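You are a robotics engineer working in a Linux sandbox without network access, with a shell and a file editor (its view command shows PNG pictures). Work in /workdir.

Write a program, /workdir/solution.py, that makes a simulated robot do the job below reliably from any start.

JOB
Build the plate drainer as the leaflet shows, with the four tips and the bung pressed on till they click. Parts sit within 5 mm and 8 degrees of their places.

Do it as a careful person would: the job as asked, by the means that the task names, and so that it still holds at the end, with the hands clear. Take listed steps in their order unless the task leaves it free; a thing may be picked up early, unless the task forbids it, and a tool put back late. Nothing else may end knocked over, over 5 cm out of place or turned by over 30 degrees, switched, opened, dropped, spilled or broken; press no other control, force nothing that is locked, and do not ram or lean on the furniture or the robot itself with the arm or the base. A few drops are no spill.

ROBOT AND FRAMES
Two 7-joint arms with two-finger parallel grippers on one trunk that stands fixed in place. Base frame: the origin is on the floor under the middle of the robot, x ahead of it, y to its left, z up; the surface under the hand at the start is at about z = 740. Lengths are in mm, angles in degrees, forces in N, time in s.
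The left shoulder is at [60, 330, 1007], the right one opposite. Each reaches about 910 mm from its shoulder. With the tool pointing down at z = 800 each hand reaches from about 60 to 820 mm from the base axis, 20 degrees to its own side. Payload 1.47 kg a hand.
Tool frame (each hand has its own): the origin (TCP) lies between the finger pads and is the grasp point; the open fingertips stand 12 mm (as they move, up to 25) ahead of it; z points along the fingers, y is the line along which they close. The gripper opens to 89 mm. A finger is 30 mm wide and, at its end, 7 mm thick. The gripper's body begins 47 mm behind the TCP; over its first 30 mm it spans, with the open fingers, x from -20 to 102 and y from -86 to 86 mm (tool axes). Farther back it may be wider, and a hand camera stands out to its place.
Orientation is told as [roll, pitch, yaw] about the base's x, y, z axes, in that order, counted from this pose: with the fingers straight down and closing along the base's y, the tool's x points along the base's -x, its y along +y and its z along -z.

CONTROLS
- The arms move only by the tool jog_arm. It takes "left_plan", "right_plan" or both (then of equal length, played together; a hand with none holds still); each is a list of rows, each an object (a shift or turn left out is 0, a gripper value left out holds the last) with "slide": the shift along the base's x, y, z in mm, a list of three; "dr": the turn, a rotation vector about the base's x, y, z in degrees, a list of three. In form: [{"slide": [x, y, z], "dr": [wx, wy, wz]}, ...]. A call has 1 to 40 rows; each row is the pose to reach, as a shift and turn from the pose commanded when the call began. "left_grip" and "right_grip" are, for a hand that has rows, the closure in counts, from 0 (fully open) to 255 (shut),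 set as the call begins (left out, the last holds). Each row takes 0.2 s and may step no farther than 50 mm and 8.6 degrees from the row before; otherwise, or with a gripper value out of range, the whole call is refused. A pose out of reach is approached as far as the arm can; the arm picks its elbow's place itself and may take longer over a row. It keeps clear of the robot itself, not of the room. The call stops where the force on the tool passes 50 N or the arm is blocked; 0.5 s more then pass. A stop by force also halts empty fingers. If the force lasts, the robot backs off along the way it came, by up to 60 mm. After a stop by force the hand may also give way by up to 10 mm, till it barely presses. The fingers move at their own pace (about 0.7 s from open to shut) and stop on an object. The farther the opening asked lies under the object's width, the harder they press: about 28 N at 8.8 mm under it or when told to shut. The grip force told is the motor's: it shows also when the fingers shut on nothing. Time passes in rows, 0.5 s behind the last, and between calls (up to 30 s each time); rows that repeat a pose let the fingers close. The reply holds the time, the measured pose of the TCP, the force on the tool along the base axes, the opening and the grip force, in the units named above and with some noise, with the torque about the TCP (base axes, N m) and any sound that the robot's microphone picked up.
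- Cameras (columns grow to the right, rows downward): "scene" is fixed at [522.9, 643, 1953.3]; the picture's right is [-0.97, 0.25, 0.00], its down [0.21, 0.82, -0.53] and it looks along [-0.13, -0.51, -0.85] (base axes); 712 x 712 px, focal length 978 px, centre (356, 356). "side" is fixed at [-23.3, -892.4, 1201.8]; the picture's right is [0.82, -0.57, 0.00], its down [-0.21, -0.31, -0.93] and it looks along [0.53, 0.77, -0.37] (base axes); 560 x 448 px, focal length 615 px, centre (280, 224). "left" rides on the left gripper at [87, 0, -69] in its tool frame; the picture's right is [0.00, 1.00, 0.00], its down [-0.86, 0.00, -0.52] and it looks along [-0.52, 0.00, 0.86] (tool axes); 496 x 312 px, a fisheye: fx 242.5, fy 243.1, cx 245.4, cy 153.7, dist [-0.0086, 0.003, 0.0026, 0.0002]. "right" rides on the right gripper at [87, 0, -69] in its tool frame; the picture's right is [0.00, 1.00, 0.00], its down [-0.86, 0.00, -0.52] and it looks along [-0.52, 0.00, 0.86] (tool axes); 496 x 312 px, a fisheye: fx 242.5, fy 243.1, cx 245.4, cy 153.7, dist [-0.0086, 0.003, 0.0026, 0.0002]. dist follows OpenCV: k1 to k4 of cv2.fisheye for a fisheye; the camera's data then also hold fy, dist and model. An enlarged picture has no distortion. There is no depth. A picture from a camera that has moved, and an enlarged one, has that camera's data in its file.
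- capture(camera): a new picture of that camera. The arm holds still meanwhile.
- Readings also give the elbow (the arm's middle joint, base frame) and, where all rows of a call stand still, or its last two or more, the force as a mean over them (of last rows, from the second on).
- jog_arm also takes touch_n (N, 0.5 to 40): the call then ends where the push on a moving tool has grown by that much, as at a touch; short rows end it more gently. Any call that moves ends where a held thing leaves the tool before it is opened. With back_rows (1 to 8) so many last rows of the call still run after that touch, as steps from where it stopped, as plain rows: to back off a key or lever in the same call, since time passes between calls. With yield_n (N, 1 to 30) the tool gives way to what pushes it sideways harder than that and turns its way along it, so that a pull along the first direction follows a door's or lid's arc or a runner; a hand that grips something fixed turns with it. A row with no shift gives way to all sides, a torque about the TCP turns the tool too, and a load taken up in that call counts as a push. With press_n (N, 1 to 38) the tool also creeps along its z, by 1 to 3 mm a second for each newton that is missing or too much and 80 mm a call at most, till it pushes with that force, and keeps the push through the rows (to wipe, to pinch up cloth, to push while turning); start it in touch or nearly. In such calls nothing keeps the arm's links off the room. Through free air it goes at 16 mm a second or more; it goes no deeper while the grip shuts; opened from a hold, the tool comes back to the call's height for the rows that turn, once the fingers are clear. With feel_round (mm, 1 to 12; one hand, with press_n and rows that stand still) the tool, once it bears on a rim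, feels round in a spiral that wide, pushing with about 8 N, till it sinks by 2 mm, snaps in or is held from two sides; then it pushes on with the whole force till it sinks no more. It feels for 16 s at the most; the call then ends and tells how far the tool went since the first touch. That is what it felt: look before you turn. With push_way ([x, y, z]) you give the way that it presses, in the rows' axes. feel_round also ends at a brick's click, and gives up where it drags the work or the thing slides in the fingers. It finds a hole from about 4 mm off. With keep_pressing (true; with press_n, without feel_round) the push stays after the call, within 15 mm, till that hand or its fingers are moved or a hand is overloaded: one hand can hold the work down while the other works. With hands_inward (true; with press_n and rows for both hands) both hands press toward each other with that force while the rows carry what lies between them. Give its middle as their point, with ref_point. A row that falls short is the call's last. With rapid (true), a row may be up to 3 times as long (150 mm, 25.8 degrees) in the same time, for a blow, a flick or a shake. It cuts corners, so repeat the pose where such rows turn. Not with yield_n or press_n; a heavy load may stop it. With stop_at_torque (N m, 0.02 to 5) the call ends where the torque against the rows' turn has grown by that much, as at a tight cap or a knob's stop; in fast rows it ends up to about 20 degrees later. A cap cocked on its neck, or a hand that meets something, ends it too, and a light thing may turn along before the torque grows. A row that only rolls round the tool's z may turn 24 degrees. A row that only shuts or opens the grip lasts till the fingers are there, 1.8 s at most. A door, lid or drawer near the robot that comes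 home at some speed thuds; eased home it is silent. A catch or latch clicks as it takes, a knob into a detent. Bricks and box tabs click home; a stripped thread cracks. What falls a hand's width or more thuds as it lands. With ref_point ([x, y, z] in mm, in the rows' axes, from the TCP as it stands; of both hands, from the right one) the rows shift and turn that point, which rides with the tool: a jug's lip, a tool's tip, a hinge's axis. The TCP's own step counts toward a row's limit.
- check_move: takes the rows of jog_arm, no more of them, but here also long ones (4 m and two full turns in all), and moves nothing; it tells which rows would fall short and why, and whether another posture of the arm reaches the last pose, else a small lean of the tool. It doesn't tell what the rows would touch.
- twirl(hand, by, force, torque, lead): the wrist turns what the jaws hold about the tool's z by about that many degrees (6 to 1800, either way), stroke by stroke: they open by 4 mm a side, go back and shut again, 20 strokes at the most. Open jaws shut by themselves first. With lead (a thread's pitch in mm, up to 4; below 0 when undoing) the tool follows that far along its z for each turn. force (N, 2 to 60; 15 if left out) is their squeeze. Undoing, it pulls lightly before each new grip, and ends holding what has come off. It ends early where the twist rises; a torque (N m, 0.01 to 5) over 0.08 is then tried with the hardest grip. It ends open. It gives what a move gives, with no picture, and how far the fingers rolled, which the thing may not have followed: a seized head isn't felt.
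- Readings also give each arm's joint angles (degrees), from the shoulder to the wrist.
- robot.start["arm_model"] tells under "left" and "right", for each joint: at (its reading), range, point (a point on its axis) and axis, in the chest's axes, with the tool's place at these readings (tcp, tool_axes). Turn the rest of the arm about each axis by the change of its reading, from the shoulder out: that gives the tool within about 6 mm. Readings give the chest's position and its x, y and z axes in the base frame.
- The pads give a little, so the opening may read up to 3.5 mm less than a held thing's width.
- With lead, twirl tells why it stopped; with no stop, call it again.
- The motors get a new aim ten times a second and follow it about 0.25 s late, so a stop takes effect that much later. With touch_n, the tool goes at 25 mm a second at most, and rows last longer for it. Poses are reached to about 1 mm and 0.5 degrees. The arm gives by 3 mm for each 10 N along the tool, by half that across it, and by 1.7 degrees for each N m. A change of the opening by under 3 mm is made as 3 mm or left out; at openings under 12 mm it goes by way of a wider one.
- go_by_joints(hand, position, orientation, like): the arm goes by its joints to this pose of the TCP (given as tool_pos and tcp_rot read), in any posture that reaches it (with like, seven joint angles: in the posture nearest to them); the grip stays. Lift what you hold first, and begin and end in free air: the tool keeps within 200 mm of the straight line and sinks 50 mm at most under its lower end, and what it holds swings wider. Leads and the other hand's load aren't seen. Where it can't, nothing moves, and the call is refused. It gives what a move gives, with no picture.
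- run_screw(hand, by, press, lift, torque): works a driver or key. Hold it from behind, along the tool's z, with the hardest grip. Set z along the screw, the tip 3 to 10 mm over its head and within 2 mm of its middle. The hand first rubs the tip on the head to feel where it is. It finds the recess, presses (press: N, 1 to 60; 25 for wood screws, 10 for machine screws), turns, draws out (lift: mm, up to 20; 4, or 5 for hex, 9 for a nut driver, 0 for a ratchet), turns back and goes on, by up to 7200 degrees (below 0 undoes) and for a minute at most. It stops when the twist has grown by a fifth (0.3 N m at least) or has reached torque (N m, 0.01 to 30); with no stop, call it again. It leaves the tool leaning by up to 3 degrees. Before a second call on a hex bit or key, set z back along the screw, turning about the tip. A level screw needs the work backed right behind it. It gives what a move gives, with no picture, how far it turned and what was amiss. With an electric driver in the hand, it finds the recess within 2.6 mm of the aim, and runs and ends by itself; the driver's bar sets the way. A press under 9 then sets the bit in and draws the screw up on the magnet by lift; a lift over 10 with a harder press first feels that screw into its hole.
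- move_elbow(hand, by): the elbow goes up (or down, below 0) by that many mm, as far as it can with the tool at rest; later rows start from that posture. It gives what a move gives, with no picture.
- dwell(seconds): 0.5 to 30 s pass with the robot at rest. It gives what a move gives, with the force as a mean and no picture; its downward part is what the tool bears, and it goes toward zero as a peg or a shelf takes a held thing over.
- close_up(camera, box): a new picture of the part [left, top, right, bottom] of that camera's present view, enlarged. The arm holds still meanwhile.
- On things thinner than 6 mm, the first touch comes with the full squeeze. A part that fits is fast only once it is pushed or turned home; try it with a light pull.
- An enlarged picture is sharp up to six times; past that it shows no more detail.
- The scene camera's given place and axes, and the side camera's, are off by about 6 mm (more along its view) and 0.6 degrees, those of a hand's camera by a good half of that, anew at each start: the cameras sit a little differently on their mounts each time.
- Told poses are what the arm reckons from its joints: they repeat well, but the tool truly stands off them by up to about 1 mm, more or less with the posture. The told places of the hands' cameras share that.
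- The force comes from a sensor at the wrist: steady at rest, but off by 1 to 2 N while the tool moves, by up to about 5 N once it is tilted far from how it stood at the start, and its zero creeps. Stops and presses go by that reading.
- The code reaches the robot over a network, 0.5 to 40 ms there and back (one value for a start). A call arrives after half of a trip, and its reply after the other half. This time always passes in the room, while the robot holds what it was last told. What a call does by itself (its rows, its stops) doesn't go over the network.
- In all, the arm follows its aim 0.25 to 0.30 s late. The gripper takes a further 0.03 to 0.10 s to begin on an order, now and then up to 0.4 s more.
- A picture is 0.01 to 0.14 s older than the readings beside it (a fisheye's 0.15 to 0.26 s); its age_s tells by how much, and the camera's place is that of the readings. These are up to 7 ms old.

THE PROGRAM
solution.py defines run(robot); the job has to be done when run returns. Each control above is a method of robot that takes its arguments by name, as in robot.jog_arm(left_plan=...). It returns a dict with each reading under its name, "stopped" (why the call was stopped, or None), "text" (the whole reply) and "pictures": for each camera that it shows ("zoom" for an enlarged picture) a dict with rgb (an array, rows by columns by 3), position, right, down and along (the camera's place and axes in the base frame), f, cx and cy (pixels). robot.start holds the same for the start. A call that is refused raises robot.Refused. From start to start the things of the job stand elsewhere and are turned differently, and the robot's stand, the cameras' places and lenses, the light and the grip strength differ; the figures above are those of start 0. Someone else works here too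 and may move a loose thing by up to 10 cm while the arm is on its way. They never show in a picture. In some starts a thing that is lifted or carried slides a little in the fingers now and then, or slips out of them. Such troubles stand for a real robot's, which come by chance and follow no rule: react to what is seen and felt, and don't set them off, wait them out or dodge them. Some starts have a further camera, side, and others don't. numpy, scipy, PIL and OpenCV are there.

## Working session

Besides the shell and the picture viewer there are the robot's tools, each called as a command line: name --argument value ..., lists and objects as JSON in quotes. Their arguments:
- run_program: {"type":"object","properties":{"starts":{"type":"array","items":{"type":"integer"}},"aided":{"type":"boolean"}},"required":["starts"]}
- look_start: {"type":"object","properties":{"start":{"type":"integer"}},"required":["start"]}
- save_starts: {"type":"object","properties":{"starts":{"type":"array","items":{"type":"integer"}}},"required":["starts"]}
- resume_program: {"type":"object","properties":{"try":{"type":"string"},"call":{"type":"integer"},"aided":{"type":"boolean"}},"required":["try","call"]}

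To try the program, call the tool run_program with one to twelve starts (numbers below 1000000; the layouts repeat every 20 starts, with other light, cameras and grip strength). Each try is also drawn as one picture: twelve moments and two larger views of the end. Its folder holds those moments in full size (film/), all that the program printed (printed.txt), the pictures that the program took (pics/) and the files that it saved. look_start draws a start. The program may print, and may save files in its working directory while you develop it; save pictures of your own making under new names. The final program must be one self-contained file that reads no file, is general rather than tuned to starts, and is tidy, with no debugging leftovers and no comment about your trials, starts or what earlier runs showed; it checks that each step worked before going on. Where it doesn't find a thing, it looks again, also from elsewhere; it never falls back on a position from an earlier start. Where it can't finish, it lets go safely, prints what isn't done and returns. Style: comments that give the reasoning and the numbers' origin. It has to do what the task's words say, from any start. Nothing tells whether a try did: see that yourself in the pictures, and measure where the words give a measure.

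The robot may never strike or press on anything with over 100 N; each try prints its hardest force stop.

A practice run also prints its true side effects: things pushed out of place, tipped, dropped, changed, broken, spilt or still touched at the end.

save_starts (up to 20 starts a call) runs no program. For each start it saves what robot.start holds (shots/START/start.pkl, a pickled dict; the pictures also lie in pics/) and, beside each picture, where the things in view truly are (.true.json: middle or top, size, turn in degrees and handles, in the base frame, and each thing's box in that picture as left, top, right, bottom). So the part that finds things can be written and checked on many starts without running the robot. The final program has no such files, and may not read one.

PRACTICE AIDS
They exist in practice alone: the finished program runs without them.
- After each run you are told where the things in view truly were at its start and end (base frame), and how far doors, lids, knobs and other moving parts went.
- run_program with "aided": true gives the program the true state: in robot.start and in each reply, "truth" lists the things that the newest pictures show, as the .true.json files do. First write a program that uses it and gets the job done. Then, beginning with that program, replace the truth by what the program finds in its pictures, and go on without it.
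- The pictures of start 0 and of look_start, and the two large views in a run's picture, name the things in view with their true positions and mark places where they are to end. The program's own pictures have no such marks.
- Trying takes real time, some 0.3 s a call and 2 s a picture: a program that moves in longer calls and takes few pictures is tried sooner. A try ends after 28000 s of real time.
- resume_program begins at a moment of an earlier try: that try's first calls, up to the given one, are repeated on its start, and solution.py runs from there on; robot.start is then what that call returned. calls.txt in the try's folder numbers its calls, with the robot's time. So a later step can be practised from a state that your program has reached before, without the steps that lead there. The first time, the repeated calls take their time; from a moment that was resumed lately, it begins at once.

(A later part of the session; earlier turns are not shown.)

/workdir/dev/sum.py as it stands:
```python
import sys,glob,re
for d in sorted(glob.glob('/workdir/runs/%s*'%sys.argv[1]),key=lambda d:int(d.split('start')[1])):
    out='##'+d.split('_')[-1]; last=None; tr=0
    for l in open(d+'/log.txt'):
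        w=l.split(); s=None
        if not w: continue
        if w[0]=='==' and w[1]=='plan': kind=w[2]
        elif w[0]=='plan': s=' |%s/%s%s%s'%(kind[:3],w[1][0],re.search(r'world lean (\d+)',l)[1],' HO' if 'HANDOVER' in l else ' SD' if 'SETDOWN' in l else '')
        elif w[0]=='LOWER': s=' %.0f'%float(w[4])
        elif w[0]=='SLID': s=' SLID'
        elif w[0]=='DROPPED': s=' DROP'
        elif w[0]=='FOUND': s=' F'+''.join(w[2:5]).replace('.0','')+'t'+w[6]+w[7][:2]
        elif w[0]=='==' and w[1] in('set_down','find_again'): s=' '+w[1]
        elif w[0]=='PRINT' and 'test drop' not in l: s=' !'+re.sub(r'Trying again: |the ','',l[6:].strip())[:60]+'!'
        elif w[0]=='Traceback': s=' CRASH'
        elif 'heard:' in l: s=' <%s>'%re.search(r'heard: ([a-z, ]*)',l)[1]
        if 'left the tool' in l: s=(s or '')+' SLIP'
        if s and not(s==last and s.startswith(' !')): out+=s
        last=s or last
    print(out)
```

View /workdir/runs/023_start13/film.png

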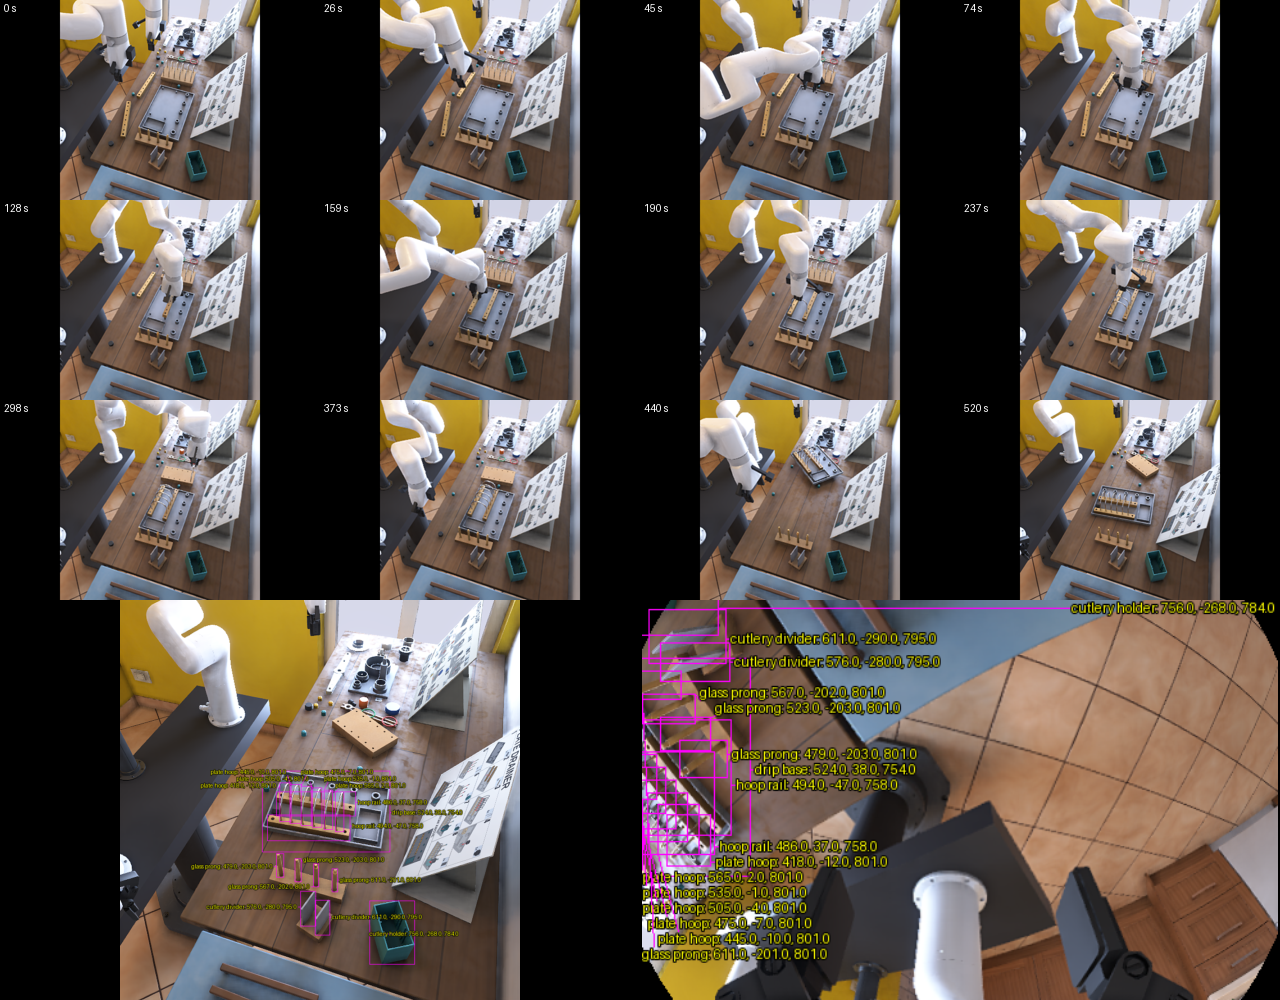

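```bash
cd /workdir && sed -i "s/elif w\[0\]=='plan':/elif w[0]=='plan' and 'world' in l:/" dev/sum.py && python3 dev/sum.py 023; grep -n "DROPPED" runs/023_start13/log.txt; awk '/DROPPED/{f=1} f' runs/023_start13/log.txt | cut -c1-260 | head -120
```

```text
##start1 |rai/r0 -0 |rai/l0 0 |hoo/l0 -0 |hoo/l0 -0 |hoo/l0 -0 |hoo/l0 -1 |hoo/l0 0 |hoo/r0 0 |bun/r15 DROP F[386,-85,757]t178fa |bun/r30 HO !fingers did not shut on bung.! F[387,-84,757]t179fa |bun/l30 HO 9 <snap> |pro/l0 DROP F[359,-94,765]t90fa |pro/l0 HO !go_by_joints was refused: it found no way there; nothing mov! set_down F[591,101,745]t90fa |pro/l0 HO 21 21 0 |pro/r0 DROP F[578,-50,745]t90fa |pro/l16 HO !left arm cannot take prong in that way.! |pro/l12 HO 0 |pro/r0 DROP F[506,41,805]t0se |pro/r0 DROP F[459,-90,804]t0fa |pro/r0 -0 |tip/l0 <thud> DROP F[434,212,748]t91fa !no hand can get at tip.! !SKIP tip no hand can get at tip! |tip/r0 <thud> DROP F[490,8,756]t1fa !no hand can get at tip.! !SKIP tip no hand can get at tip! |tip/r12 DROP F[230,360,749]t90fa |tip/l21 HO 8 <snap> |tip/r24 DROP F[382,382,748]t89fa |tip/l8 HO 7 <snap> |hol/r0 DROP F[438,-154,790]t127fa !no hand can get at holder.! !SKIP holder no hand can get at holder! CRASH !irect(parts, at_seat)!
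##start11 |rai/r0 0 |rai/l0 -0 |hoo/r0 0 |hoo/r0 -1 |hoo/l0 -1 |hoo/l0 -0 |hoo/l0 -1 |hoo/l0 0 |bun/l15 DROP F[412,44,750]t7fa !no hand can get at bung.! !SKIP bung no hand can get at bung! |pro/r0 DROP F[637,-83,745]t90fa |pro/r0 HO 1 |pro/r0 DROP F[418,-226,803]t180fa |pro/l23 HO 14 3 3 |pro/r0 DROP F[413,-200,804]t0fa |pro/r0 -1 |pro/r0 DROP F[456,-300,801]t0fa |pro/r0 -0 |tip/r0 <thud> DROP F[378,-160,755]t90fa !no hand can get at tip.! !SKIP tip no hand can get at tip! |tip/l0 DROP F[497,204,776]t92fa |tip/l0 HO 7 <snap> |tip/l0 DROP F[464,6,769]t1fa |tip/r15 8 8 8 9 8 8 8 8 8 -2 !tip does not go in.! !tip is not in fingers as it was.! set_down F[616,8,748]t92fa |tip/r23 HO 8 8 7 8 8 8 3 !tip is not in fingers as it was.! set_down F[630,6,750]t1st |tip/l12 8 8 8 8 8 7 7 7 8 6 !tip does not go in.! 5 5 6 5 6 6 6 5 6 4 !tip does not go in.! set_down F[635,-33,749]t178fa |tip/r0 HO 8 7 6 6 6 7 7 7 6 6 !tip does not go in.! !prong is not in its place.! set_down F[635,-2,748]t89fa |tip/l5 HO 8 7 7 6 7 6 7 6 6 !prong is not in its place.! set_down F[627,-20,748]t91fa |tip/r5 HO !prong is not in its place.! set_down F[630,-2,749]t1st !SKIP tip tip could not be put in! |tip/l13 8 <snap> |hol/r0 DROP F[612,-352,799]t23fa |hol/r23 12 -1 |div/r0 DROP F[416,-408,794]t0fa |div/r0 -0 |div/r0 DROP F[343,-132,756]t79fa |div/l10 HO !divider is not where it was.! F[295,-101,742]t90fa |div/l1 HO 83 79 -0 F[404,-78,810]t174fa |pro/l15 HO 14 14 -3 !The plate drainer is built.!
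##start12 |rai/r0 -0 |rai/l0 16 0 |hoo/l0 22 21 21 0 |hoo/l0 -0 |hoo/l0 0 |hoo/l0 -0 |hoo/l0 -0 |hoo/l0 -0 |bun/r0 DROP F[637,-153,758]t63fa |bun/r16 SD set_down F[431,24,750]t1st |bun/r1 8 <snap> |pro/l12 DROP F[682,18,805]t0fa |pro/l12 1 |pro/r12 DROP F[665,-44,772]t90fa |pro/r9 HO -1 |pro/r12 DROP F[667,-53,803]t180fa |pro/l23 HO 14 14 2 |pro/r0 DROP F[661,-100,803]t180fa |pro/r23 HO 1 |tip/l0 DROP F[553,194,749]t176fa |tip/l15 HO 7 <snap> |tip/r12 DROP F[600,205,749]t1st |tip/r12 DROP F[520,185,748]t92fa |tip/r10 HO 6 <snap> |tip/r12 DROP F[516,195,748]t92fa |tip/r8 HO 7 7 7 7 8 7 7 8 !prong is not in its place.! set_down F[450,184,748]t92fa |tip/l8 HO 9 8 8 !tip is not in fingers as it was.! 8 7 8 8 9 8 8 8 4 !tip is not in fingers as it was.! set_down F[443,180,748]t92fa |tip/l8 HO 9 7 8 6 9 9 8 7 7 6 !tip does not go in.! !tip is not in fingers as it was.! set_down F[446,182,749]t1st |tip/r13 8 8 9 6 6 8 9 6 !tip is not in fingers as it was.! 7 8 7 7 7 8 9 8 9 !tip is not in fingers as it was.! set_down F[456,179,749]t1st |tip/r12 8 7 8 !tip is not in fingers as it was.! !SKIP tip tip is not in fingers as it was! !Stopped: tip is not in fingers as it was. Not put in: 2 x ti! set_down
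##start13 |rai/l0 -0 |rai/r0 -1 |hoo/l0 -1 |hoo/l0 -1 |hoo/l0 -1 |hoo/l0 -1 |hoo/l0 0 |hoo/l0 0 |bun/l15 DROP F[376,-213,751]t2st |bun/l17 9 find_again !base was not found again.! !left hand did not arrive (stopped in row 2 (left hand): forc! set_down !left hand did not arrive (stopped in row 2 (left hand): forc! set_down !left hand did not arrive (out of reach).! set_down !left hand did not arrive (stopped in row 4 (left hand): forc! set_down !left hand did not arrive (out of reach).! set_down !left hand did not arrive (stopped in row 4 (left hand): forc! set_down !left hand did not arrive (out of reach).! set_down !left hand did not arrive (stopped in row 4 (left hand): forc! set_down !left hand did not arrive (out of reach).! set_down !left hand did not arrive (stopped in row 4 (left hand): forc! set_down !left hand did not arrive (out of reach).! set_down !left hand did not arrive (stopped in row 4 (left hand): forc! set_down !left hand did not arrive (out of reach).! set_down !left hand did not arrive (stopped in row 4 (left hand): forc! set_down !SKIP bung left hand did not arrive (out of reach)! !Stopped: left hand did not arrive (out of reach). Not put in! set_down
389:   DROPPED at row 7 of 22 [413.0, -167.0, 837.0]
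   DROPPED at row 7 of 22 [413.0, -167.0, 837.0]
!! TROUBLE in insert test drop
PRINT Trying again: test drop.
== locate bung t=335
   snap 9
   l t336.3 n3 [412.8, -160.4, 912.0] hd-93 ln15 miss [0.1, -0.0, 0.3, 0.0, 0.0, 0.0] F [0.2, -0.1, -0.8] op 0.0 J[-86, -30, 129, 100, 41, 54, -66] P[498, 13, 45, -49]  
   l t339.8 n15 [385.1, -87.9, 909.4] hd160 ln0 miss [0.1, -0.4, -0.4, -0.1, 0.0, -0.1] F [0.0, 0.2, -0.6] op 88.0 J[-91, -18, 139, 108, 13, 58, -157] P[477, 0, 56, -147]  
   look v072 left locate bung
   l t342.2 n9 [368.7, -218.2, 908.8] hd-140 ln0 miss [0.2, 0.1, 0.2, 0.0, -0.1, 0.1] F [-0.1, 0.2, -0.7] op 88.0 J[-91, -41, 138, 78, 27, 71, -94] P[572, 0, 66, -79]  
   look v073 left locate bung
   l t345.6 n14 [467.8, -233.3, 911.6] hd-40 ln15 miss [-0.6, 0.3, 0.5, 0.1, 0.0, -0.0] F [-0.1, 0.5, -0.6] op 88.0 J[-88, -52, 121, 76, 46, 60, -7] P[573, 5, 49, 18]  
   look v074 left locate bung
   l t348.6 n12 [456.5, -115.5, 909.3] hd40 ln0 miss [0.4, -0.1, -0.3, -0.1, -0.0, 0.1] F [0.1, 0.1, -0.2] op 88.0 J[-83, -51, 107, 87, 50, 78, 60] P[540, 0, 62, 88]  
   look v075 left locate bung
   guesses [('0.58', [376, -213, 754])]
     fallen bung [72, 73, 74, 75] sup 0.30 n 459 [375.0, -212.3, 756.2] tilt 79
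     fallen bung [72, 73, 74, 75] sup 0.11 n 412 [413.5, -166.9, 832.4] tilt 8
     fallen bung [72, 73, 74, 75] sup 0.03 n 374 [351.4, -273.0, 751.2] tilt 3
   l t352.7 n3 [419.0, -160.8, 909.0] hd40 ln0 miss [0.5, -0.1, 0.0, -0.1, -0.0, 0.2] F [-0.2, 0.1, -0.6] op 88.0 J[-80, -53, 108, 83, 50, 79, 66] P[551, 0, 63, 93]  
   look v076 left locate bung
   l t356.1 n14 [379.6, -302.5, 913.1] hd-60 ln15 miss [-0.2, 0.3, -0.9, 0.3, 0.3, -0.3] F [0.1, -0.2, -0.7] op 88.0 J[-83, -51, 126, 72, 45, 60, -17] P[583, 1, 50, 4]  
   look v077 left locate bung
   l t360.0 n17 [313.4, -172.0, 908.6] hd180 ln0 miss [-0.1, -0.4, 0.4, -0.1, -0.1, 0.1] F [0.1, 0.1, -0.3] op 88.0 J[-82, -25, 139, 99, 18, 61, -129] P[508, 0, 59, -116]  
   look v078 left locate bung
     fallen bung [76, 77, 78] sup 0.81 n 301 [375.7, -212.8, 751.5] tilt 2
     fallen bung [76, 77, 78] sup 0.81 n 301 [375.7, -212.8, 751.5] tilt 2
   FOUND bung [376.0, -213.0, 751.0] tilt 2 standing
== plan bung t=360
   snap 10
   plan left cost 4.3 lean 15 at [376.0, -213.0, 740.0] w 24 world lean 17  0.3s
== pick bung t=360
   CALL check_move [-82.1, -25.9, 139.2, 99.5, 18.8, 61.7, -129.3] left hand would fall short: row 24, 25, 26, 27, 28 (row 24: the arm would meet the robot's body; short by 7.0 mm and 102.0 degrees; another posture of the arm reaches the last pose)
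   l t374.6 n4 [313.9, -171.3, 1030.6] hd180 ln0 miss [-0.6, 0.5, -0.6, 0.0, -0.1, -0.1] F [0.0, -0.1, -0.4] op 88.0 J[-82, -21, 136, 84, 14, 79, -126] P[555, 0, 77, -116]  
   CALL go_by_joints [-82.4, -21.4, 136.8, 84.9, 14.6, 79.5, -126.2] t: 378.1 | left_tool_pos: [329.6, 500.1, 1029.8] | left_tcp_rot: [0.1, -0.1, -150.1] | left_ft_force: [-0.3, 0.3, -0.3] | left_torque: [-0.02, -0.04, 0.01] | left_opening: 88.0 | left_finger_
   CALL go_by_joints [-30.7, -31.4, -1.3, 135.4, -0.6, 76.1, -1.8] t: 378.8 | left_tool_pos: [329.5, 500.1, 1029.8] | left_tcp_rot: [-0.2, 0.0, -150.1] | left_ft_force: [-0.4, -0.1, -0.5] | left_torque: [0.03, -0.05, 0.01] | left_opening: 88.0 | left_finger_fo
   l t383.4 n20 [379.8, -206.2, 912.3] hd-120 ln16 miss [-0.0, -0.6, 0.2, -0.3, -0.2, -0.2] F [-0.1, -0.1, -0.5] op 37.5 J[28, 31, 33, 92, -2, 53, -62] P[536, 18, 54, -74]  
   look v079 left pick bung
     fit bung [79] sup 0.80 n 80 [-0.4, 1.0, -0.1, 0.0, -0.0, 0.0]
   l t385.0 n5 [378.3, -205.9, 815.1] hd-120 ln15 miss [-0.3, 0.4, -0.1, 0.1, 0.1, -0.0] F [-0.3, 0.1, -0.6] op 37.5 J[30, 39, 29, 96, -6, 42, -61] P[521, 19, 43, -78]  
   look v080 left pick bung
     fit bung [80] sup 0.80 n 79 [0.9, -0.3, -0.1, 0.0, -0.0, -0.0]
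   l t386.2 n3 [379.3, -206.9, 795.3] hd-120 ln15 miss [0.3, -0.1, -0.1, -0.1, 0.1, 0.0] F [-0.4, 0.4, 0.0] op 37.5 J[31, 41, 29, 96, -7, 40, -61] P[523, 20, 41, -79]  
   l t388.2 n7 [379.7, -206.6, 776.1] hd-120 ln15 miss [-0.3, -0.3, 0.4, -0.1, 0.1, 0.0] F [-0.6, 0.4, -0.3] op 37.2 J[31, 43, 28, 96, -8, 38, -61] P[522, 21, 39, -80] {'touch_n': 4} 
   l t389.3 n2 [379.8, -206.6, 777.1] hd-120 ln15 miss [0.1, -0.2, -0.8, 0.1, 0.2, 0.0] F [-0.5, 0.3, 0.6] op 22.8 J[31, 43, 28, 96, -8, 38, -61] P[522, 21, 39, -80]  
== insert bung t=389
   l t394.7 n21 [610.6, -114.8, 810.4] hd-33 ln15 miss [-0.5, 0.1, 0.3, -0.1, -0.2, -0.0] F [-0.3, -0.2, -0.2] op 24.0 J[39, 46, 0, 79, -1, 38, 8] P[571, 2, 38, 8]  
   look v081 left insert bung
     fit base [81] sup 0.80 n 434 [1.0, -1.3, 0.2, -0.1, -0.1, 0.1]
   look v082 left insert bung
     fit base [81, 82] sup 0.80 n 491 [0.3, 0.0, 0.3, -0.1, -0.1, 0.0]
     fit bung [82] sup 0.75 n 62 [-0.2, -0.1, 0.7, 0.0, -0.1, -0.0]
     fit bung [82] sup 0.76 n 63 [-0.5, -0.1, 1.0, 0.0, -0.4, -0.0]
   l t396.3 n3 [614.3, -119.0, 803.4] hd-33 ln15 miss [0.1, 0.1, -0.2, -0.1, -0.3, 0.1] F [-0.1, -0.2, -0.6] op 24.0 J[39, 48, 0, 77, -1, 39, 8] P[576, 2, 38, 8]  
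   l t397.4 n3 [614.2, -119.0, 798.8] hd-33 ln15 miss [0.1, 0.1, -0.6, -0.1, -0.3, 0.1] F [-0.3, 0.0, -0.3] op 24.0 J[39, 49, 0, 77, -1, 38, 8] P[576, 2, 38, 8]  
   l t398.9 n10 [614.2, -119.3, 795.0] hd-33 ln15 miss [3.3, 0.4, -11.8, 0.3, 0.0, 0.2] F [-0.5, 0.5, -0.2] op 24.0 J[40, 49, -1, 77, -2, 37, 8] P[575, 3, 37, 9] {'touch_n': 3} ['stopped in row 4 (left hand): the force on the tool changed by as much as was ask
   LOWER touched True left 9.3 of 9.5
   l t401.0 n8 [615.8, -120.2, 786.5] hd-33 ln16 miss [-0.5, -0.1, 8.7, -0.3, 0.9, -0.2] F [-6.9, 5.7, 15.8] op 24.0 J[39, 50, 0, 78, -2, 35, 8] P[574, 3, 35, 9] {'press_n': 24.0, 'push_way': [0, 0, -1]} 
   l t402.1 n3 [615.8, -120.1, 786.5] hd-33 ln16 miss [-1.4, -0.1, 4.5, -0.0, 0.0, -0.0] F [-2.6, 2.0, 9.4] op 24.0 J[39, 50, 0, 78, -2, 35, 8] P[574, 3, 35, 9]  
   l t403.3 n3 [615.8, -120.2, 786.5] hd-33 ln16 miss [-0.7, 0.1, 2.7, 0.0, -0.2, -0.0] F [-1.8, 1.9, 6.3] op 24.0 J[39, 50, 0, 78, -2, 35, 8] P[574, 3, 35, 9]  
   l t404.4 n3 [615.8, -120.1, 786.5] hd-33 ln16 miss [-0.6, -0.1, 1.8, -0.0, 0.1, 0.0] F [1.2, -0.9, 2.8] op 24.0 J[39, 50, 0, 78, -2, 35, 8] P[574, 3, 35, 9]  
   l t405.6 n3 [615.8, -120.1, 786.5] hd-33 ln16 miss [-0.5, -0.0, 1.7, 0.0, -0.0, -0.0] F [0.5, 0.1, 2.4] op 24.0 J[39, 50, 0, 78, -2, 35, 8] P[574, 3, 35, 9]  
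   l t407.1 n5 [608.5, -115.0, 804.7] hd-33 ln15 miss [-3.4, -0.2, 5.8, 0.1, -0.3, 0.1] F [0.4, -1.2, -4.5] op 23.5 J[40, 47, 0, 80, -2, 38, 8] P[570, 3, 37, 8]  
   l t408.1 n2 [610.1, -116.1, 811.3] hd-33 ln15 miss [0.2, -0.1, -0.0, 0.2, -0.6, 0.1] F [-0.8, 0.8, -5.3] op 23.5 J[40, 46, 0, 78, -2, 39, 8] P[573, 3, 39, 8]  
   look v083 left insert bung
     fit base [83] sup 0.48 n 421 [-2.9, -3.9, -0.3, -0.0, -0.1, -1.0]
== find_again base t=408
== survey  t=408
   l t409.8 n5 [610.1, -117.0, 921.6] hd-32 ln15 miss [1.2, 0.7, -2.4, -0.2, 0.1, -0.2] F [0.2, -0.9, -4.7] op 24.0 J[39, 39, 0, 73, -2, 52, 8] P[587, 2, 52, 8]  
   l t412.8 n12 [540.0, 331.1, 1029.9] hd-0 ln31 miss [-0.1, -1.1, 0.1, 0.6, -0.3, 0.4] F [1.5, -0.5, -1.6] op 24.0 J[20, -20, -19, 138, -14, 31, 10] P[349, 1, 30, 0]  
   look v084 left survey 
   l t414.4 n5 [390.1, 380.3, 1029.7] hd0 ln10 miss [0.0, -0.3, 0.3, 0.2, -0.1, -0.1] F [-0.1, -0.3, -0.5] op 24.0 J[15, -39, -19, 141, -13, 66, 3] P[333, 1, 65, -9]  
   look v085 left survey 
   l t416.0 n5 [329.0, 500.1, 1029.7] hd30 ln0 miss [-0.8, -0.6, 0.3, -0.2, -0.1, -0.2] F [-0.3, -0.1, -0.2] op 24.0 J[2, -36, -26, 135, -15, 78, 13] P[362, 0, 75, -2]  
   r t418.2 n8 [540.0, -329.6, 1029.7] hd-0 ln31 miss [-0.2, -0.4, 0.3, 0.1, 0.1, 0.1] F [-0.1, 0.2, -0.7] op 88.5 J[-20, -20, 19, 138, 13, 30, -10] P[347, 0, 29, 0]  
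   look v086 right survey 
   r t419.8 n5 [389.3, -380.1, 1030.1] hd-0 ln10 miss [-0.7, 0.1, -0.2, -0.0, 0.2, 0.2] F [0.3, 0.0, -0.3] op 88.5 J[-23, -38, 10, 141, 9, 66, -17] P[331, 1, 64, 10]  
   look v087 right survey 
  search grey 16.3 [('0.83/0.25', [495, 378, 740, 0, 0, 133])]
== survey  t=420
   r t428.9 n5 [329.2, -500.4, 1030.3] hd-30 ln0 miss [-0.5, 0.7, -0.3, 0.0, -0.3, 0.0] F [-0.1, -0.1, 0.0] op 88.5 J[-37, -31, 3, 135, 2, 76, -4] P[364, 0, 76, 2]  
   l t431.5 n9 [380.3, 169.6, 1029.7] hd0 ln10 miss [0.2, 0.4, 0.3, -0.0, -0.1, -0.3] F [-0.2, 0.1, -0.3] op 24.0 J[23, -30, 4, 137, -2, 64, 28] P[353, 5, 64, 31]  
   look v088 left survey 
   l t433.2 n6 [600.7, 171.0, 1029.3] hd-0 ln20 miss [0.4, -1.0, 0.9, -0.1, 0.2, 0.0] F [-0.4, -0.2, -0.4] op 24.0 J[17, 2, 1, 110, -8, 48, 22] P[470, 8, 47, 22]  
   look v089 left survey 
   l t435.8 n9 [580.0, 490.0, 1030.2] hd-0 ln20 miss [0.1, 0.0, -0.2, -0.1, 0.2, 0.0] F [-0.5, -0.1, 0.0] op 24.0 J[0, -1, -18, 114, 8, 48, -23] P[454, 8, 47, -24]  
   look v090 left survey 
   l t437.8 n7 [329.5, 500.2, 1030.1] hd30 ln0 miss [-0.3, -0.4, -0.1, 0.2, 0.1, -0.0] F [-0.2, 0.2, -0.4] op 24.0 J[-9, -33, -17, 135, -10, 77, 8] P[362, 0, 75, -2]  
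   r t440.3 n9 [380.5, -169.4, 1030.3] hd-0 ln10 miss [0.5, -0.6, -0.2, -0.1, 0.2, 0.2] F [0.1, -0.3, -0.6] op 88.5 J[-15, -39, 35, 136, 20, 67, 9] P[353, 5, 64, -31]  
   look v091 right survey 
   r t442.1 n6 [600.7, -170.5, 1029.1] hd0 ln20 miss [0.3, 0.5, 1.1, -0.0, -0.2, -0.2] F [-0.3, 0.2, -0.6] op 88.5 J[-32, 4, 51, 109, -13, 49, 25] P[472, 8, 48, -22]  
   look v092 right survey 
   r t444.4 n9 [579.3, -490.2, 1030.5] hd0 ln20 miss [-0.5, 0.2, -0.7, -0.0, -0.1, -0.2] F [0.4, 0.3, -0.6] op 88.5 J[-45, -1, 26, 114, 9, 48, -24] P[455, 8, 48, 24]  
   look v093 right survey 
  search grey 16.3 [('0.95/0.35', [498, 377, 741, 0, 0, -45])]
!! TROUBLE in find_again the base was not found again
!! TROUBLE in insert the base was not found again
PRINT Trying again: the base was not found again.
== insert bung t=444
   r t460.5 n7 [330.3, -500.0, 1029.8] hd-30 ln0 miss [0.3, -0.2, 0.2, 0.1, 0.4, 0.2] F [0.0, -0.5, -0.3] op 88.5 J[-56, -33, 19, 135, 11, 76, -13] P[361, 0, 75, 2]  
   l t465.9 n21 [512.3, 332.1, 838.3] hd21 ln5 miss [6.7, 0.1, -17.7, -3.0, 1.2, -0.1] F [-8.1, 5.5, 30.7] op 24.0 J[4, 5, -4, 134, 3, 35, 17] P[365, 2, 34, 17]  
   l t466.9 n21 [524.4, 317.6, 835.9] hd19 ln5 miss [-284.2, -300.5, -94.3, 6.1, -8.9, -50.7] F [-0.3, -1.7, -0.5] op 24.0 J[4, 7, -3, 133, 2, 34, 17] P[373, 2, 34, 18]  ['stops so far: 1, the hardest at 56 N', 'stopped in row 2 (left hand): the force on the t
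!! TROUBLE in insert the left hand did not arrive (stopped in row 2 (left hand): the force on the tool passed its limit at 56 N (the readings are from after the stop); the commanded pose is now the measured one)
PRINT Trying again: the left hand did not arrive (stopped in row 2 (left hand): the force on the tool passed its limit at 56 N (the readings are from after the stop); the commanded pose is now the measured one).
== set_down bung t=467
   l t472.4 n21 [389.0, -37.0, 797.2] hd31 ln16 miss [8.8, -3.2, -4.1, 0.1, 0.6, -0.6] F [3.2, 8.7, 13.4] op 23.5 J[39, 19, 13, 123, -32, 39, 108] P[413, 25, 37, 103]  ['stops so far: 1, the hardest at 56 N']
   l t473.5 n3 [389.0, -37.5, 797.2] hd31 ln16 miss [9.3, -2.7, -7.1, 0.5, 0.9, -0.7] F [2.5, 24.7, 34.5] op 23.5 J[40, 19, 13, 123, -32, 40, 108] P[415, 25, 38, 104]  ['stops so far: 1, the hardest at 56 N']
   l t474.4 n2 [389.2, -39.2, 797.3] hd31 ln15 miss [8.7, -1.2, -7.4, 0.3, 0.3, -0.7] F [-0.3, -0.4, 0.7] op 23.5 J[39, 19, 13, 123, -31, 40, 107] P[415, 24, 37, 103]  ['stops so far: 2, the hardest at 64 N', 'stopped in row 2 (left hand): the force on the too
!! TROUBLE in set_down the left hand did not arrive (stopped in row 2 (left hand): the force on the tool passed its limit at 64 N (the readings are from after the stop); the commanded pose is now the measured one)
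PRINT Trying again: the left hand did not arrive (stopped in row 2 (left hand): the force on the tool passed its limit at 64 N (the readings are from after the stop); the commanded pose is now the measured one).
== set_down bung t=474
   l t476.9 n6 [389.2, -39.6, 796.8] hd31 ln15 miss [8.4, -0.8, -6.9, -0.3, 0.2, -0.8] F [-0.7, 10.9, 20.3] op 23.5 J[39, 19, 13, 123, -31, 39, 108] P[413, 25, 37, 103]  ['stops so far: 2, the hardest at 64 N']
   l t477.8 n2 [389.3, -40.1, 796.6] hd30 ln16 miss [8.1, -0.3, -6.8, -0.1, 0.6, -0.5] F [0.2, 22.3, 37.0] op 23.5 J[40, 20, 13, 123, -32, 39, 108] P[415, 25, 37, 103]  ['stops so far: 2, the hardest at 64 N']
!! TROUBLE in set_down the left hand did not arrive (out of reach)
PRINT Trying again: the left hand did not arrive (out of reach).
== set_down bung t=478
   l t479.8 n6 [388.6, -40.2, 797.1] hd30 ln16 miss [7.6, -0.6, -7.4, 0.0, 0.6, -0.5] F [-2.0, 3.0, 2.9] op 23.5 J[40, 19, 13, 123, -31, 40, 108] P[415, 25, 37, 103]  ['stops so far: 3, the hardest at 64 N', 'stopped in row 4 (left hand): the force on the tool
!! TROUBLE in set_down the left hand did not arrive (stopped in row 4 (left hand): the force on the tool passed its limit at 56 N (the readings are from after the stop); the commanded pose is now the measured one)
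PRINT Trying again: the left hand did not arrive (stopped in row 4 (left hand): the force on the tool passed its limit at 56 N (the readings are from after the stop); the commanded pose is now the measured one).
== set_down bung t=480
   l t482.2 n6 [388.9, -40.4, 796.8] hd31 ln15 miss [7.7, -0.3, -7.1, -0.2, 0.4, -0.7] F [-3.0, 15.4, 23.6] op 23.5 J[40, 19, 13, 123, -31, 39, 108] P[414, 25, 37, 103]  ['stops so far: 3, the hardest at 64 N']
```

```bash
cd /workdir && for d in runs/019_* runs/020_* runs/021_* runs/023_*; do awk -v d=$d '/== insert bung/{f=1} /== (plan|locate)/{f=0} f && (/press_n/ || /LOWER/ || /touch_n/)' $d/log.txt | sed -E "s/J\[[^]]*\] P\[[^]]*\]//; s/'push_way': \[0, 0, -1\]//; s/\['stopped in row.*//" | cut -c1-210 | grep -v touch_n | sed "s|^|${d#runs/} |"; done
```

```text
019_start7    LOWER touched True left 8.0 of 9.5
019_start7    l t1723.2 n8 [505.0, -5.3, 786.3] hd-3 ln2 miss [0.3, -0.2, 8.5, -0.1, 0.1, 0.0] F [-12.0, 5.7, 25.1] op 24.1 st476 el1122 j7 -5 {'press_n': 24.0, } ['heard: snap']
019_start8    LOWER touched True left 8.0 of 9.5
019_start8    l t574.3 n8 [498.8, -17.6, 784.5] hd-32 ln16 miss [-2.0, 0.0, 8.0, 0.3, 0.7, 0.2] F [-8.5, 9.7, 23.8] op 24.1 st419 el1235 j7 41 {'press_n': 24.0, } ['heard: snap']
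019_start9    LOWER touched True left 8.5 of 9.5
019_start9    l t459.9 n8 [552.6, -165.3, 784.1] hd-42 ln16 miss [-1.6, -0.0, 9.9, -0.0, 0.6, 0.0] F [-6.7, 6.5, 15.0] op 24.1 st559 el1157 j7 21 {'press_n': 24.0, } ['heard: snap']
020_start11    LOWER touched True left 8.4 of 9.5
020_start11    l t501.1 n8 [406.0, 44.1, 785.2] hd10 ln15 miss [-2.1, 0.1, 8.0, 0.0, 0.0, -0.1] F [-8.4, 5.6, 23.4] op 23.5 st334 el1272 j7 50 {'press_n': 24.0, } ['heard: snap']
020_start12    LOWER touched True left 9.5 of 9.5
020_start12    r t375.2 n8 [661.2, -163.2, 785.4] hd0 ln0 miss [0.2, 0.0, 9.4, -0.2, 0.1, 0.0] F [-13.9, -5.7, 24.6] op 23.7 st548 el1171 j7 33 {'press_n': 24.0, } ['heard: snap']
020_start13    LOWER touched True left 8.8 of 9.5
020_start13    l t342.6 n8 [615.2, -119.7, 791.5] hd-33 ln15 miss [0.0, -0.1, 2.5, -0.2, 0.1, 0.4] F [-14.8, 10.8, 24.8] op 24.0 st576 el1151 j7 19 {'press_n': 24.0, } 
020_start13    LOWER touched True left 8.5 of 9.5
020_start13    l t356.0 n8 [616.1, -120.0, 783.7] hd-33 ln16 miss [-1.6, -0.2, 9.9, 0.0, 0.6, -0.1] F [-7.0, 5.9, 15.0] op 23.5 st576 el1147 j7 19 {'press_n': 24.0, } ['heard: snap']
020_start14    LOWER touched True left 8.2 of 9.5
020_start14    r t345.2 n8 [541.8, -4.8, 786.5] hd-3 ln0 miss [0.1, -0.0, 8.2, 0.2, 0.2, -0.1] F [-12.4, -5.1, 25.0] op 23.9 st504 el1179 j7 10 {'press_n': 24.0, } ['heard: snap']
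020_start15    LOWER touched True left 8.7 of 9.5
020_start15    l t356.4 n8 [483.3, -63.3, 785.8] hd-8 ln0 miss [0.4, 0.3, 8.8, 0.0, -0.1, -0.0] F [-11.2, 9.4, 25.6] op 24.1 st502 el1212 j7 21 {'press_n': 24.0, } ['heard: snap']
020_start16    LOWER touched True left 8.8 of 9.5
020_start16    l t403.1 n8 [611.2, -121.7, 785.5] hd-32 ln16 miss [-2.3, 0.1, 8.7, 0.0, 0.4, -0.1] F [-6.0, 5.3, 14.0] op 23.5 st574 el1131 j7 31 {'press_n': 24.0, } ['heard: snap']
020_start17    LOWER touched True left 9.0 of 9.5
020_start17    r t339.8 n8 [612.8, -212.9, 786.3] hd-6 ln0 miss [0.2, -0.2, 9.3, 0.0, 0.0, 0.0] F [-14.5, -3.2, 24.9] op 23.9 st488 el1229 j7 14 {'press_n': 24.0, } ['heard: snap']
020_start18    LOWER touched True left 7.8 of 9.5
020_start18    l t352.1 n8 [550.5, -69.2, 785.2] hd-60 ln15 miss [-2.1, 0.2, 8.2, 0.1, 0.3, 0.1] F [-11.8, 9.5, 23.9] op 23.6 st497 el1212 j7 -25 {'press_n': 24.0, } ['heard: snap']
020_start19    LOWER touched True left 8.2 of 9.5
020_start19    r t336.1 n8 [572.8, -218.0, 786.1] hd1 ln0 miss [0.0, -0.3, 8.4, 0.0, -0.0, 0.0] F [-11.5, -2.5, 23.0] op 23.7 st451 el1248 j7 8 {'press_n': 24.0, } ['heard: snap']
020_start21    LOWER touched True left 8.0 of 9.5
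020_start21    r t343.7 n8 [503.6, -80.1, 785.0] hd90 ln15 miss [2.7, 0.3, 7.8, -0.1, -0.5, 0.0] F [-7.3, -7.4, 23.9] op 23.6 st470 el1174 j7 -19 {'press_n': 24.0, } ['heard: snap']
020_start23    LOWER touched True left 8.7 of 9.5
020_start23    r t436.6 n8 [583.1, -202.3, 786.1] hd-2 ln0 miss [0.4, -0.1, 9.3, -0.1, -0.0, -0.0] F [-11.6, -4.6, 25.2] op 23.6 st463 el1226 j7 36 {'press_n': 24.0, } ['heard: snap']
021_start1    LOWER touched True left 8.2 of 9.5
021_start1    l t483.9 n8 [503.5, -87.9, 786.2] hd-1 ln1 miss [-0.7, 0.2, 8.1, -0.0, 0.3, 0.0] F [-5.7, 8.9, 23.7] op 23.7 st532 el988 j7 79 {'press_n': 24.0, } ['heard: snap']
021_start11    LOWER touched True left 9.4 of 9.5
021_start11    l t408.1 n8 [406.1, 44.0, 785.0] hd10 ln15 miss [-2.5, 0.1, 9.2, 0.2, 0.0, 0.1] F [-8.6, 7.5, 24.9] op 23.5 st335 el1283 j7 83 {'press_n': 24.0, } ['heard: snap']
021_start13    LOWER touched True left 9.0 of 9.5
021_start13    l t399.1 n8 [615.1, -119.4, 784.3] hd-33 ln16 miss [-2.0, -0.2, 8.9, 0.0, 0.5, 0.0] F [-12.5, 9.4, 23.1] op 24.0 st575 el1144 j7 23 {'press_n': 24.0, } ['heard: snap']
023_start1    LOWER touched True left 8.8 of 9.5
023_start1    r t507.4 n8 [500.0, -83.1, 785.8] hd-46 ln15 miss [-2.1, 0.4, 8.3, -0.0, 0.2, 0.1] F [-10.0, -6.2, 23.5] op 23.7  {'press_n': 24.0, } ['heard: snap']
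023_start12    LOWER touched True left 7.9 of 9.5
023_start12    r t490.6 n8 [661.3, -163.4, 785.7] hd0 ln0 miss [0.3, 0.0, 8.3, -0.1, 0.0, 0.0] F [-14.2, -5.5, 24.7] op 23.7  {'press_n': 24.0, } ['heard: snap']
023_start13    LOWER touched True left 9.3 of 9.5
023_start13    l t401.0 n8 [615.8, -120.2, 786.5] hd-33 ln16 miss [-0.5, -0.1, 8.7, -0.3, 0.9, -0.2] F [-6.9, 5.7, 15.8] op 24.0  {'press_n': 24.0, } 
```

```bash
cd /workdir && for d in $(ls -d runs/0* | sort); do [ -f $d/log.txt ] || continue; n=$(grep -c "== insert" $d/log.txt); s=$(awk '/^== /{k=$2" "$3} /left the tool|slipped|slid/{print k}' $d/log.txt | uniq | tr '\n' ';'); dr=$(grep -c DROPPED $d/log.txt); echo "${d#runs/} ins=$n drops=$dr $s"; done | awk '$2!="ins=0"'; grep -h "left the tool" runs/*/log.txt | sed 's/.*\(\[.stopped.*\)/\1/' | cut -c1-150 | sort | uniq -c | head
```

```text
009_start0 ins=3 drops=0 
009_start4 ins=5 drops=0 
010_start0 ins=5 drops=0 insert rail;
010_start1 ins=8 drops=0 
010_start4 ins=3 drops=0 
011_start0 ins=11 drops=0 
011_start1 ins=10 drops=0 
011_start4 ins=9 drops=0 
011_start5 ins=9 drops=0 
013_start0 ins=3 drops=0 insert rail;
013_start1 ins=8 drops=0 
013_start2 ins=1 drops=0 insert rail;
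013_start3 ins=8 drops=0 
013_start4 ins=20 drops=0 
013_start5 ins=7 drops=0 pick hoop;
017_start1 ins=3 drops=1 
017_start4 ins=6 drops=3 
018_start0 ins=20 drops=0 
018_start2 ins=20 drops=0 
018_start5 ins=18 drops=0 
018_start6 ins=20 drops=0 
019_start10 ins=7 drops=1 
019_start7 ins=25 drops=7 insert rail;hand_over rail;hand_over hoop;insert tip;
019_start8 ins=17 drops=5 
019_start9 ins=21 drops=1 
020_start11 ins=24 drops=0 
020_start12 ins=20 drops=0 
020_start13 ins=22 drops=0 
020_start14 ins=20 drops=0 
020_start15 ins=20 drops=0 
020_start16 ins=20 drops=0 
020_start17 ins=21 drops=0 insert tip;
020_start18 ins=20 drops=0 
020_start19 ins=21 drops=0 insert tip;
020_start21 ins=20 drops=0 
020_start23 ins=22 drops=0 insert hoop;
020_start24 ins=1 drops=0 insert rail;
021_start1 ins=14 drops=3 
021_start11 ins=25 drops=8 
021_start12 ins=16 drops=1 
021_start13 ins=15 drops=4 
023_start1 ins=24 drops=10 
023_start11 ins=41 drops=11 
023_start12 ins=34 drops=9 
023_start13 ins=11 drops=1 
      1 !! TROUBLE in hand_over the right hand did not arrive (stopped in row 11 (right hand): the held thing left the tool; the commanded pose is now the mea
      1 !! TROUBLE in insert the left hand did not arrive (stopped in row 10 (left hand): the held thing left the tool; the commanded pose is now the measured
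      1 !! TROUBLE in insert the left hand did not arrive (stopped in row 3 (left hand): the held thing left the tool; the commanded pose is now the measured 
      1 !! TROUBLE in insert the left hand did not arrive (stopped in row 4 (left hand): the held thing left the tool; the commanded pose is now the measured 
      3 !! TROUBLE in insert the left hand did not arrive (stopped in row 5 (left hand): the held thing left the tool; the commanded pose is now the measured 
      1 !! TROUBLE in insert the right hand did not arrive (stopped in row 16 (right hand): the held thing left the tool; the commanded pose is now the measur
      1 !! TROUBLE in insert the right hand did not arrive (stopped in row 17 (right hand): the held thing left the tool; the commanded pose is now the measur
      1 !! TROUBLE in insert the right hand did not arrive (stopped in row 4 (right hand): the held thing left the tool; the commanded pose is now the measure
      1 !! TROUBLE in insert the right hand did not arrive (stopped in row 6 (right hand): the held thing left the tool; the commanded pose is now the measure
      1 !! TROUBLE in pick the left hand did not arrive (stopped in row 5 (left hand): the held thing left the tool; the commanded pose is now the measured on
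```

```bash
cd /workdir && grep -n -B14 "FOUND prong.*tilt 180" runs/023_start12/log.txt runs/023_start11/log.txt | grep -v " t[0-9.]* n" | cut -c1-200; grep -n -B22 "FOUND bung" runs/023_start11/log.txt | grep -v " t[0-9.]* n" | cut -c1-200; cat dev/sf.py
```

```text
runs/023_start12/log.txt-738-     fallen prong [131, 132, 133, 134] sup 0.45 n 446 [666.4, -53.0, 811.5] tilt 180
runs/023_start12/log.txt-739-     fallen prong [131, 132, 133, 134] sup 0.20 n 378 [681.1, -67.1, 794.3] tilt 145
runs/023_start12/log.txt-740-     fallen prong [131, 132, 133, 134] sup 0.39 n 114 [509.4, 17.2, 841.1] tilt 124
runs/023_start12/log.txt-741-     fallen prong [131, 132, 133, 134] sup 0.12 n 246 [661.7, -40.7, 898.1] tilt 5
runs/023_start12/log.txt-742-     fallen prong [131, 132, 133, 134] sup 0.24 n 398 [666.1, -38.5, 804.0] tilt 1
runs/023_start12/log.txt-743-     fallen prong [131, 132, 133, 134] sup 0.08 n 384 [660.2, -97.6, 805.0] tilt 1
runs/023_start12/log.txt-745-   look v135 right locate prong
runs/023_start12/log.txt-747-   look v136 right locate prong
runs/023_start12/log.txt-749-   look v137 right locate prong
runs/023_start12/log.txt-750-     fallen prong [135, 136, 137] sup 0.71 n 317 [666.8, -53.3, 801.4] tilt 180
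runs/023_start12/log.txt-751-     fallen prong [135, 136, 137] sup 0.71 n 317 [666.8, -53.3, 801.3] tilt 180
runs/023_start12/log.txt:752:   FOUND prong [667.0, -53.0, 803.0] tilt 180 fallen
--
runs/023_start12/log.txt-842-     fallen prong [148, 149, 150, 151] sup 0.40 n 435 [661.1, -98.7, 829.7] tilt 0
runs/023_start12/log.txt-843-     fallen prong [148, 149, 150, 151] sup 0.26 n 424 [655.3, -93.3, 820.4] tilt 160
runs/023_start12/log.txt-844-     fallen prong [148, 149, 150, 151] sup 0.34 n 258 [508.8, -15.6, 837.4] tilt 111
runs/023_start12/log.txt-845-     fallen prong [148, 149, 150, 151] sup 0.32 n 243 [507.6, -5.2, 832.9] tilt 109
runs/023_start12/log.txt-846-     fallen prong [148, 149, 150, 151] sup 0.16 n 227 [661.4, -98.9, 896.3] tilt 0
runs/023_start12/log.txt-847-     fallen prong [148, 149, 150, 151] sup 0.52 n 377 [661.2, -99.0, 802.3] tilt 0
runs/023_start12/log.txt-849-   look v152 right locate prong
runs/023_start12/log.txt-851-   look v153 right locate prong
runs/023_start12/log.txt-853-   look v154 right locate prong
runs/023_start12/log.txt-854-     fallen prong [152, 153, 154] sup 0.79 n 248 [660.9, -99.8, 800.3] tilt 180
runs/023_start12/log.txt-855-     fallen prong [152, 153, 154] sup 0.79 n 248 [660.9, -99.8, 800.3] tilt 180
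runs/023_start12/log.txt:856:   FOUND prong [661.0, -100.0, 803.0] tilt 180 fallen
--
runs/023_start11/log.txt-584-     fallen prong [100, 101, 102, 103] sup 0.41 n 347 [233.8, -394.2, 738.3] tilt 89
runs/023_start11/log.txt-585-     fallen prong [100, 101, 102, 103] sup 0.43 n 357 [233.8, -375.8, 737.7] tilt 91
runs/023_start11/log.txt-586-     fallen prong [100, 101, 102, 103] sup 0.20 n 284 [398.2, -190.0, 893.4] tilt 2
runs/023_start11/log.txt-587-     fallen prong [100, 101, 102, 103] sup 0.07 n 300 [401.3, -81.5, 804.5] tilt 0
runs/023_start11/log.txt-588-     fallen prong [100, 101, 102, 103] sup 0.06 n 383 [394.7, -145.6, 802.8] tilt 2
runs/023_start11/log.txt-589-     fallen prong [100, 101, 102, 103] sup 0.17 n 384 [392.1, -207.7, 803.5] tilt 1
runs/023_start11/log.txt-591-   look v104 right locate prong
runs/023_start11/log.txt-593-   look v105 right locate prong
runs/023_start11/log.txt-595-   look v106 right locate prong
runs/023_start11/log.txt-596-     fallen prong [104, 105, 106] sup 0.73 n 337 [418.2, -226.2, 801.9] tilt 180
runs/023_start11/log.txt-597-     fallen prong [104, 105, 106] sup 0.73 n 337 [418.3, -226.2, 801.9] tilt 180
runs/023_start11/log.txt:598:   FOUND prong [418.0, -226.0, 803.0] tilt 180 fallen
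397-   snap 9
400-   look v072 left locate bung
402-   look v073 left locate bung
404-   look v074 left locate bung
406-   look v075 left locate bung
407-   guesses [('0.62', [395, 3, 756])]
408-     fallen bung [72, 73, 74, 75] sup 0.47 n 454 [395.2, 2.5, 757.8] tilt 88
409-     fallen bung [72, 73, 74, 75] sup 0.11 n 380 [413.8, 50.9, 838.9] tilt 3
410-     fallen bung [72, 73, 74, 75] sup 0.78 n 229 [411.5, 46.0, 747.6] tilt 1
412-   look v076 left locate bung
414-   look v077 left locate bung
416-   look v078 left locate bung
417-     fallen bung [76, 77, 78] sup 0.81 n 140 [412.2, 44.1, 747.4] tilt 8
418-     fallen bung [76, 77, 78] sup 0.80 n 146 [412.2, 44.2, 747.5] tilt 7
419:   FOUND bung [412.0, 44.0, 750.0] tilt 7 fallen
"""sf.py run view... : draws the fits that used these views"""
import sys; sys.path.insert(0,'/workdir/dev')
from off import *
def show(d, ns, sc=1.5, cols=3, out='/workdir/tmp/a.png', plain=False):
    d = glob.glob('/workdir/runs/'+d)[0]
    L = pk(d, 'views'); F = pk(d, 'fits')
    K = {k.name: k for k in [LEAFLET, BASE, RAIL, HOOP, BUNG, PRONG, TIP, HOLDER, DIVIDER] + [s[0] for s in KIT if s[2]]}
    ims = []
    for n in ns:
        e = L[n]; h = FH(); h.pose, h.opening, h.mount = e['tool'], e['opening'], e['mount']
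        v = View(h, dict(e['pic'], rgb=cv2.imread(d + '/v%03d.png' % n)[:, :, ::-1].copy()))
        im = draw(v, [] if plain else [(K[f['name']].shape, f['out']) for f in F if n in f['views'] and f['name'] in K], sc)
        cv2.putText(im, '%d %s' % (n, e['tag']), (4, 14), 0, .5, (0, 255, 255), 1); ims.append(im)
    sheet(ims, cols, out)
if __name__ == '__main__':
    a = sys.argv[1:]; plain = '-p' in a; a = [x for x in a if x != '-p']
    show(a[0], [int(x) for x in a[3:]], float(a[1]), int(a[2]), plain=plain)
```

```bash
cd /workdir && python3 dev/sf.py 023_start12 0.9 3 135 136 137 152 153 154 && cp tmp/a.png tmp/b.png && python3 dev/sf.py 023_start11 0.9 4 72 73 74 75 76 77 78
```

```text
(no output)
```

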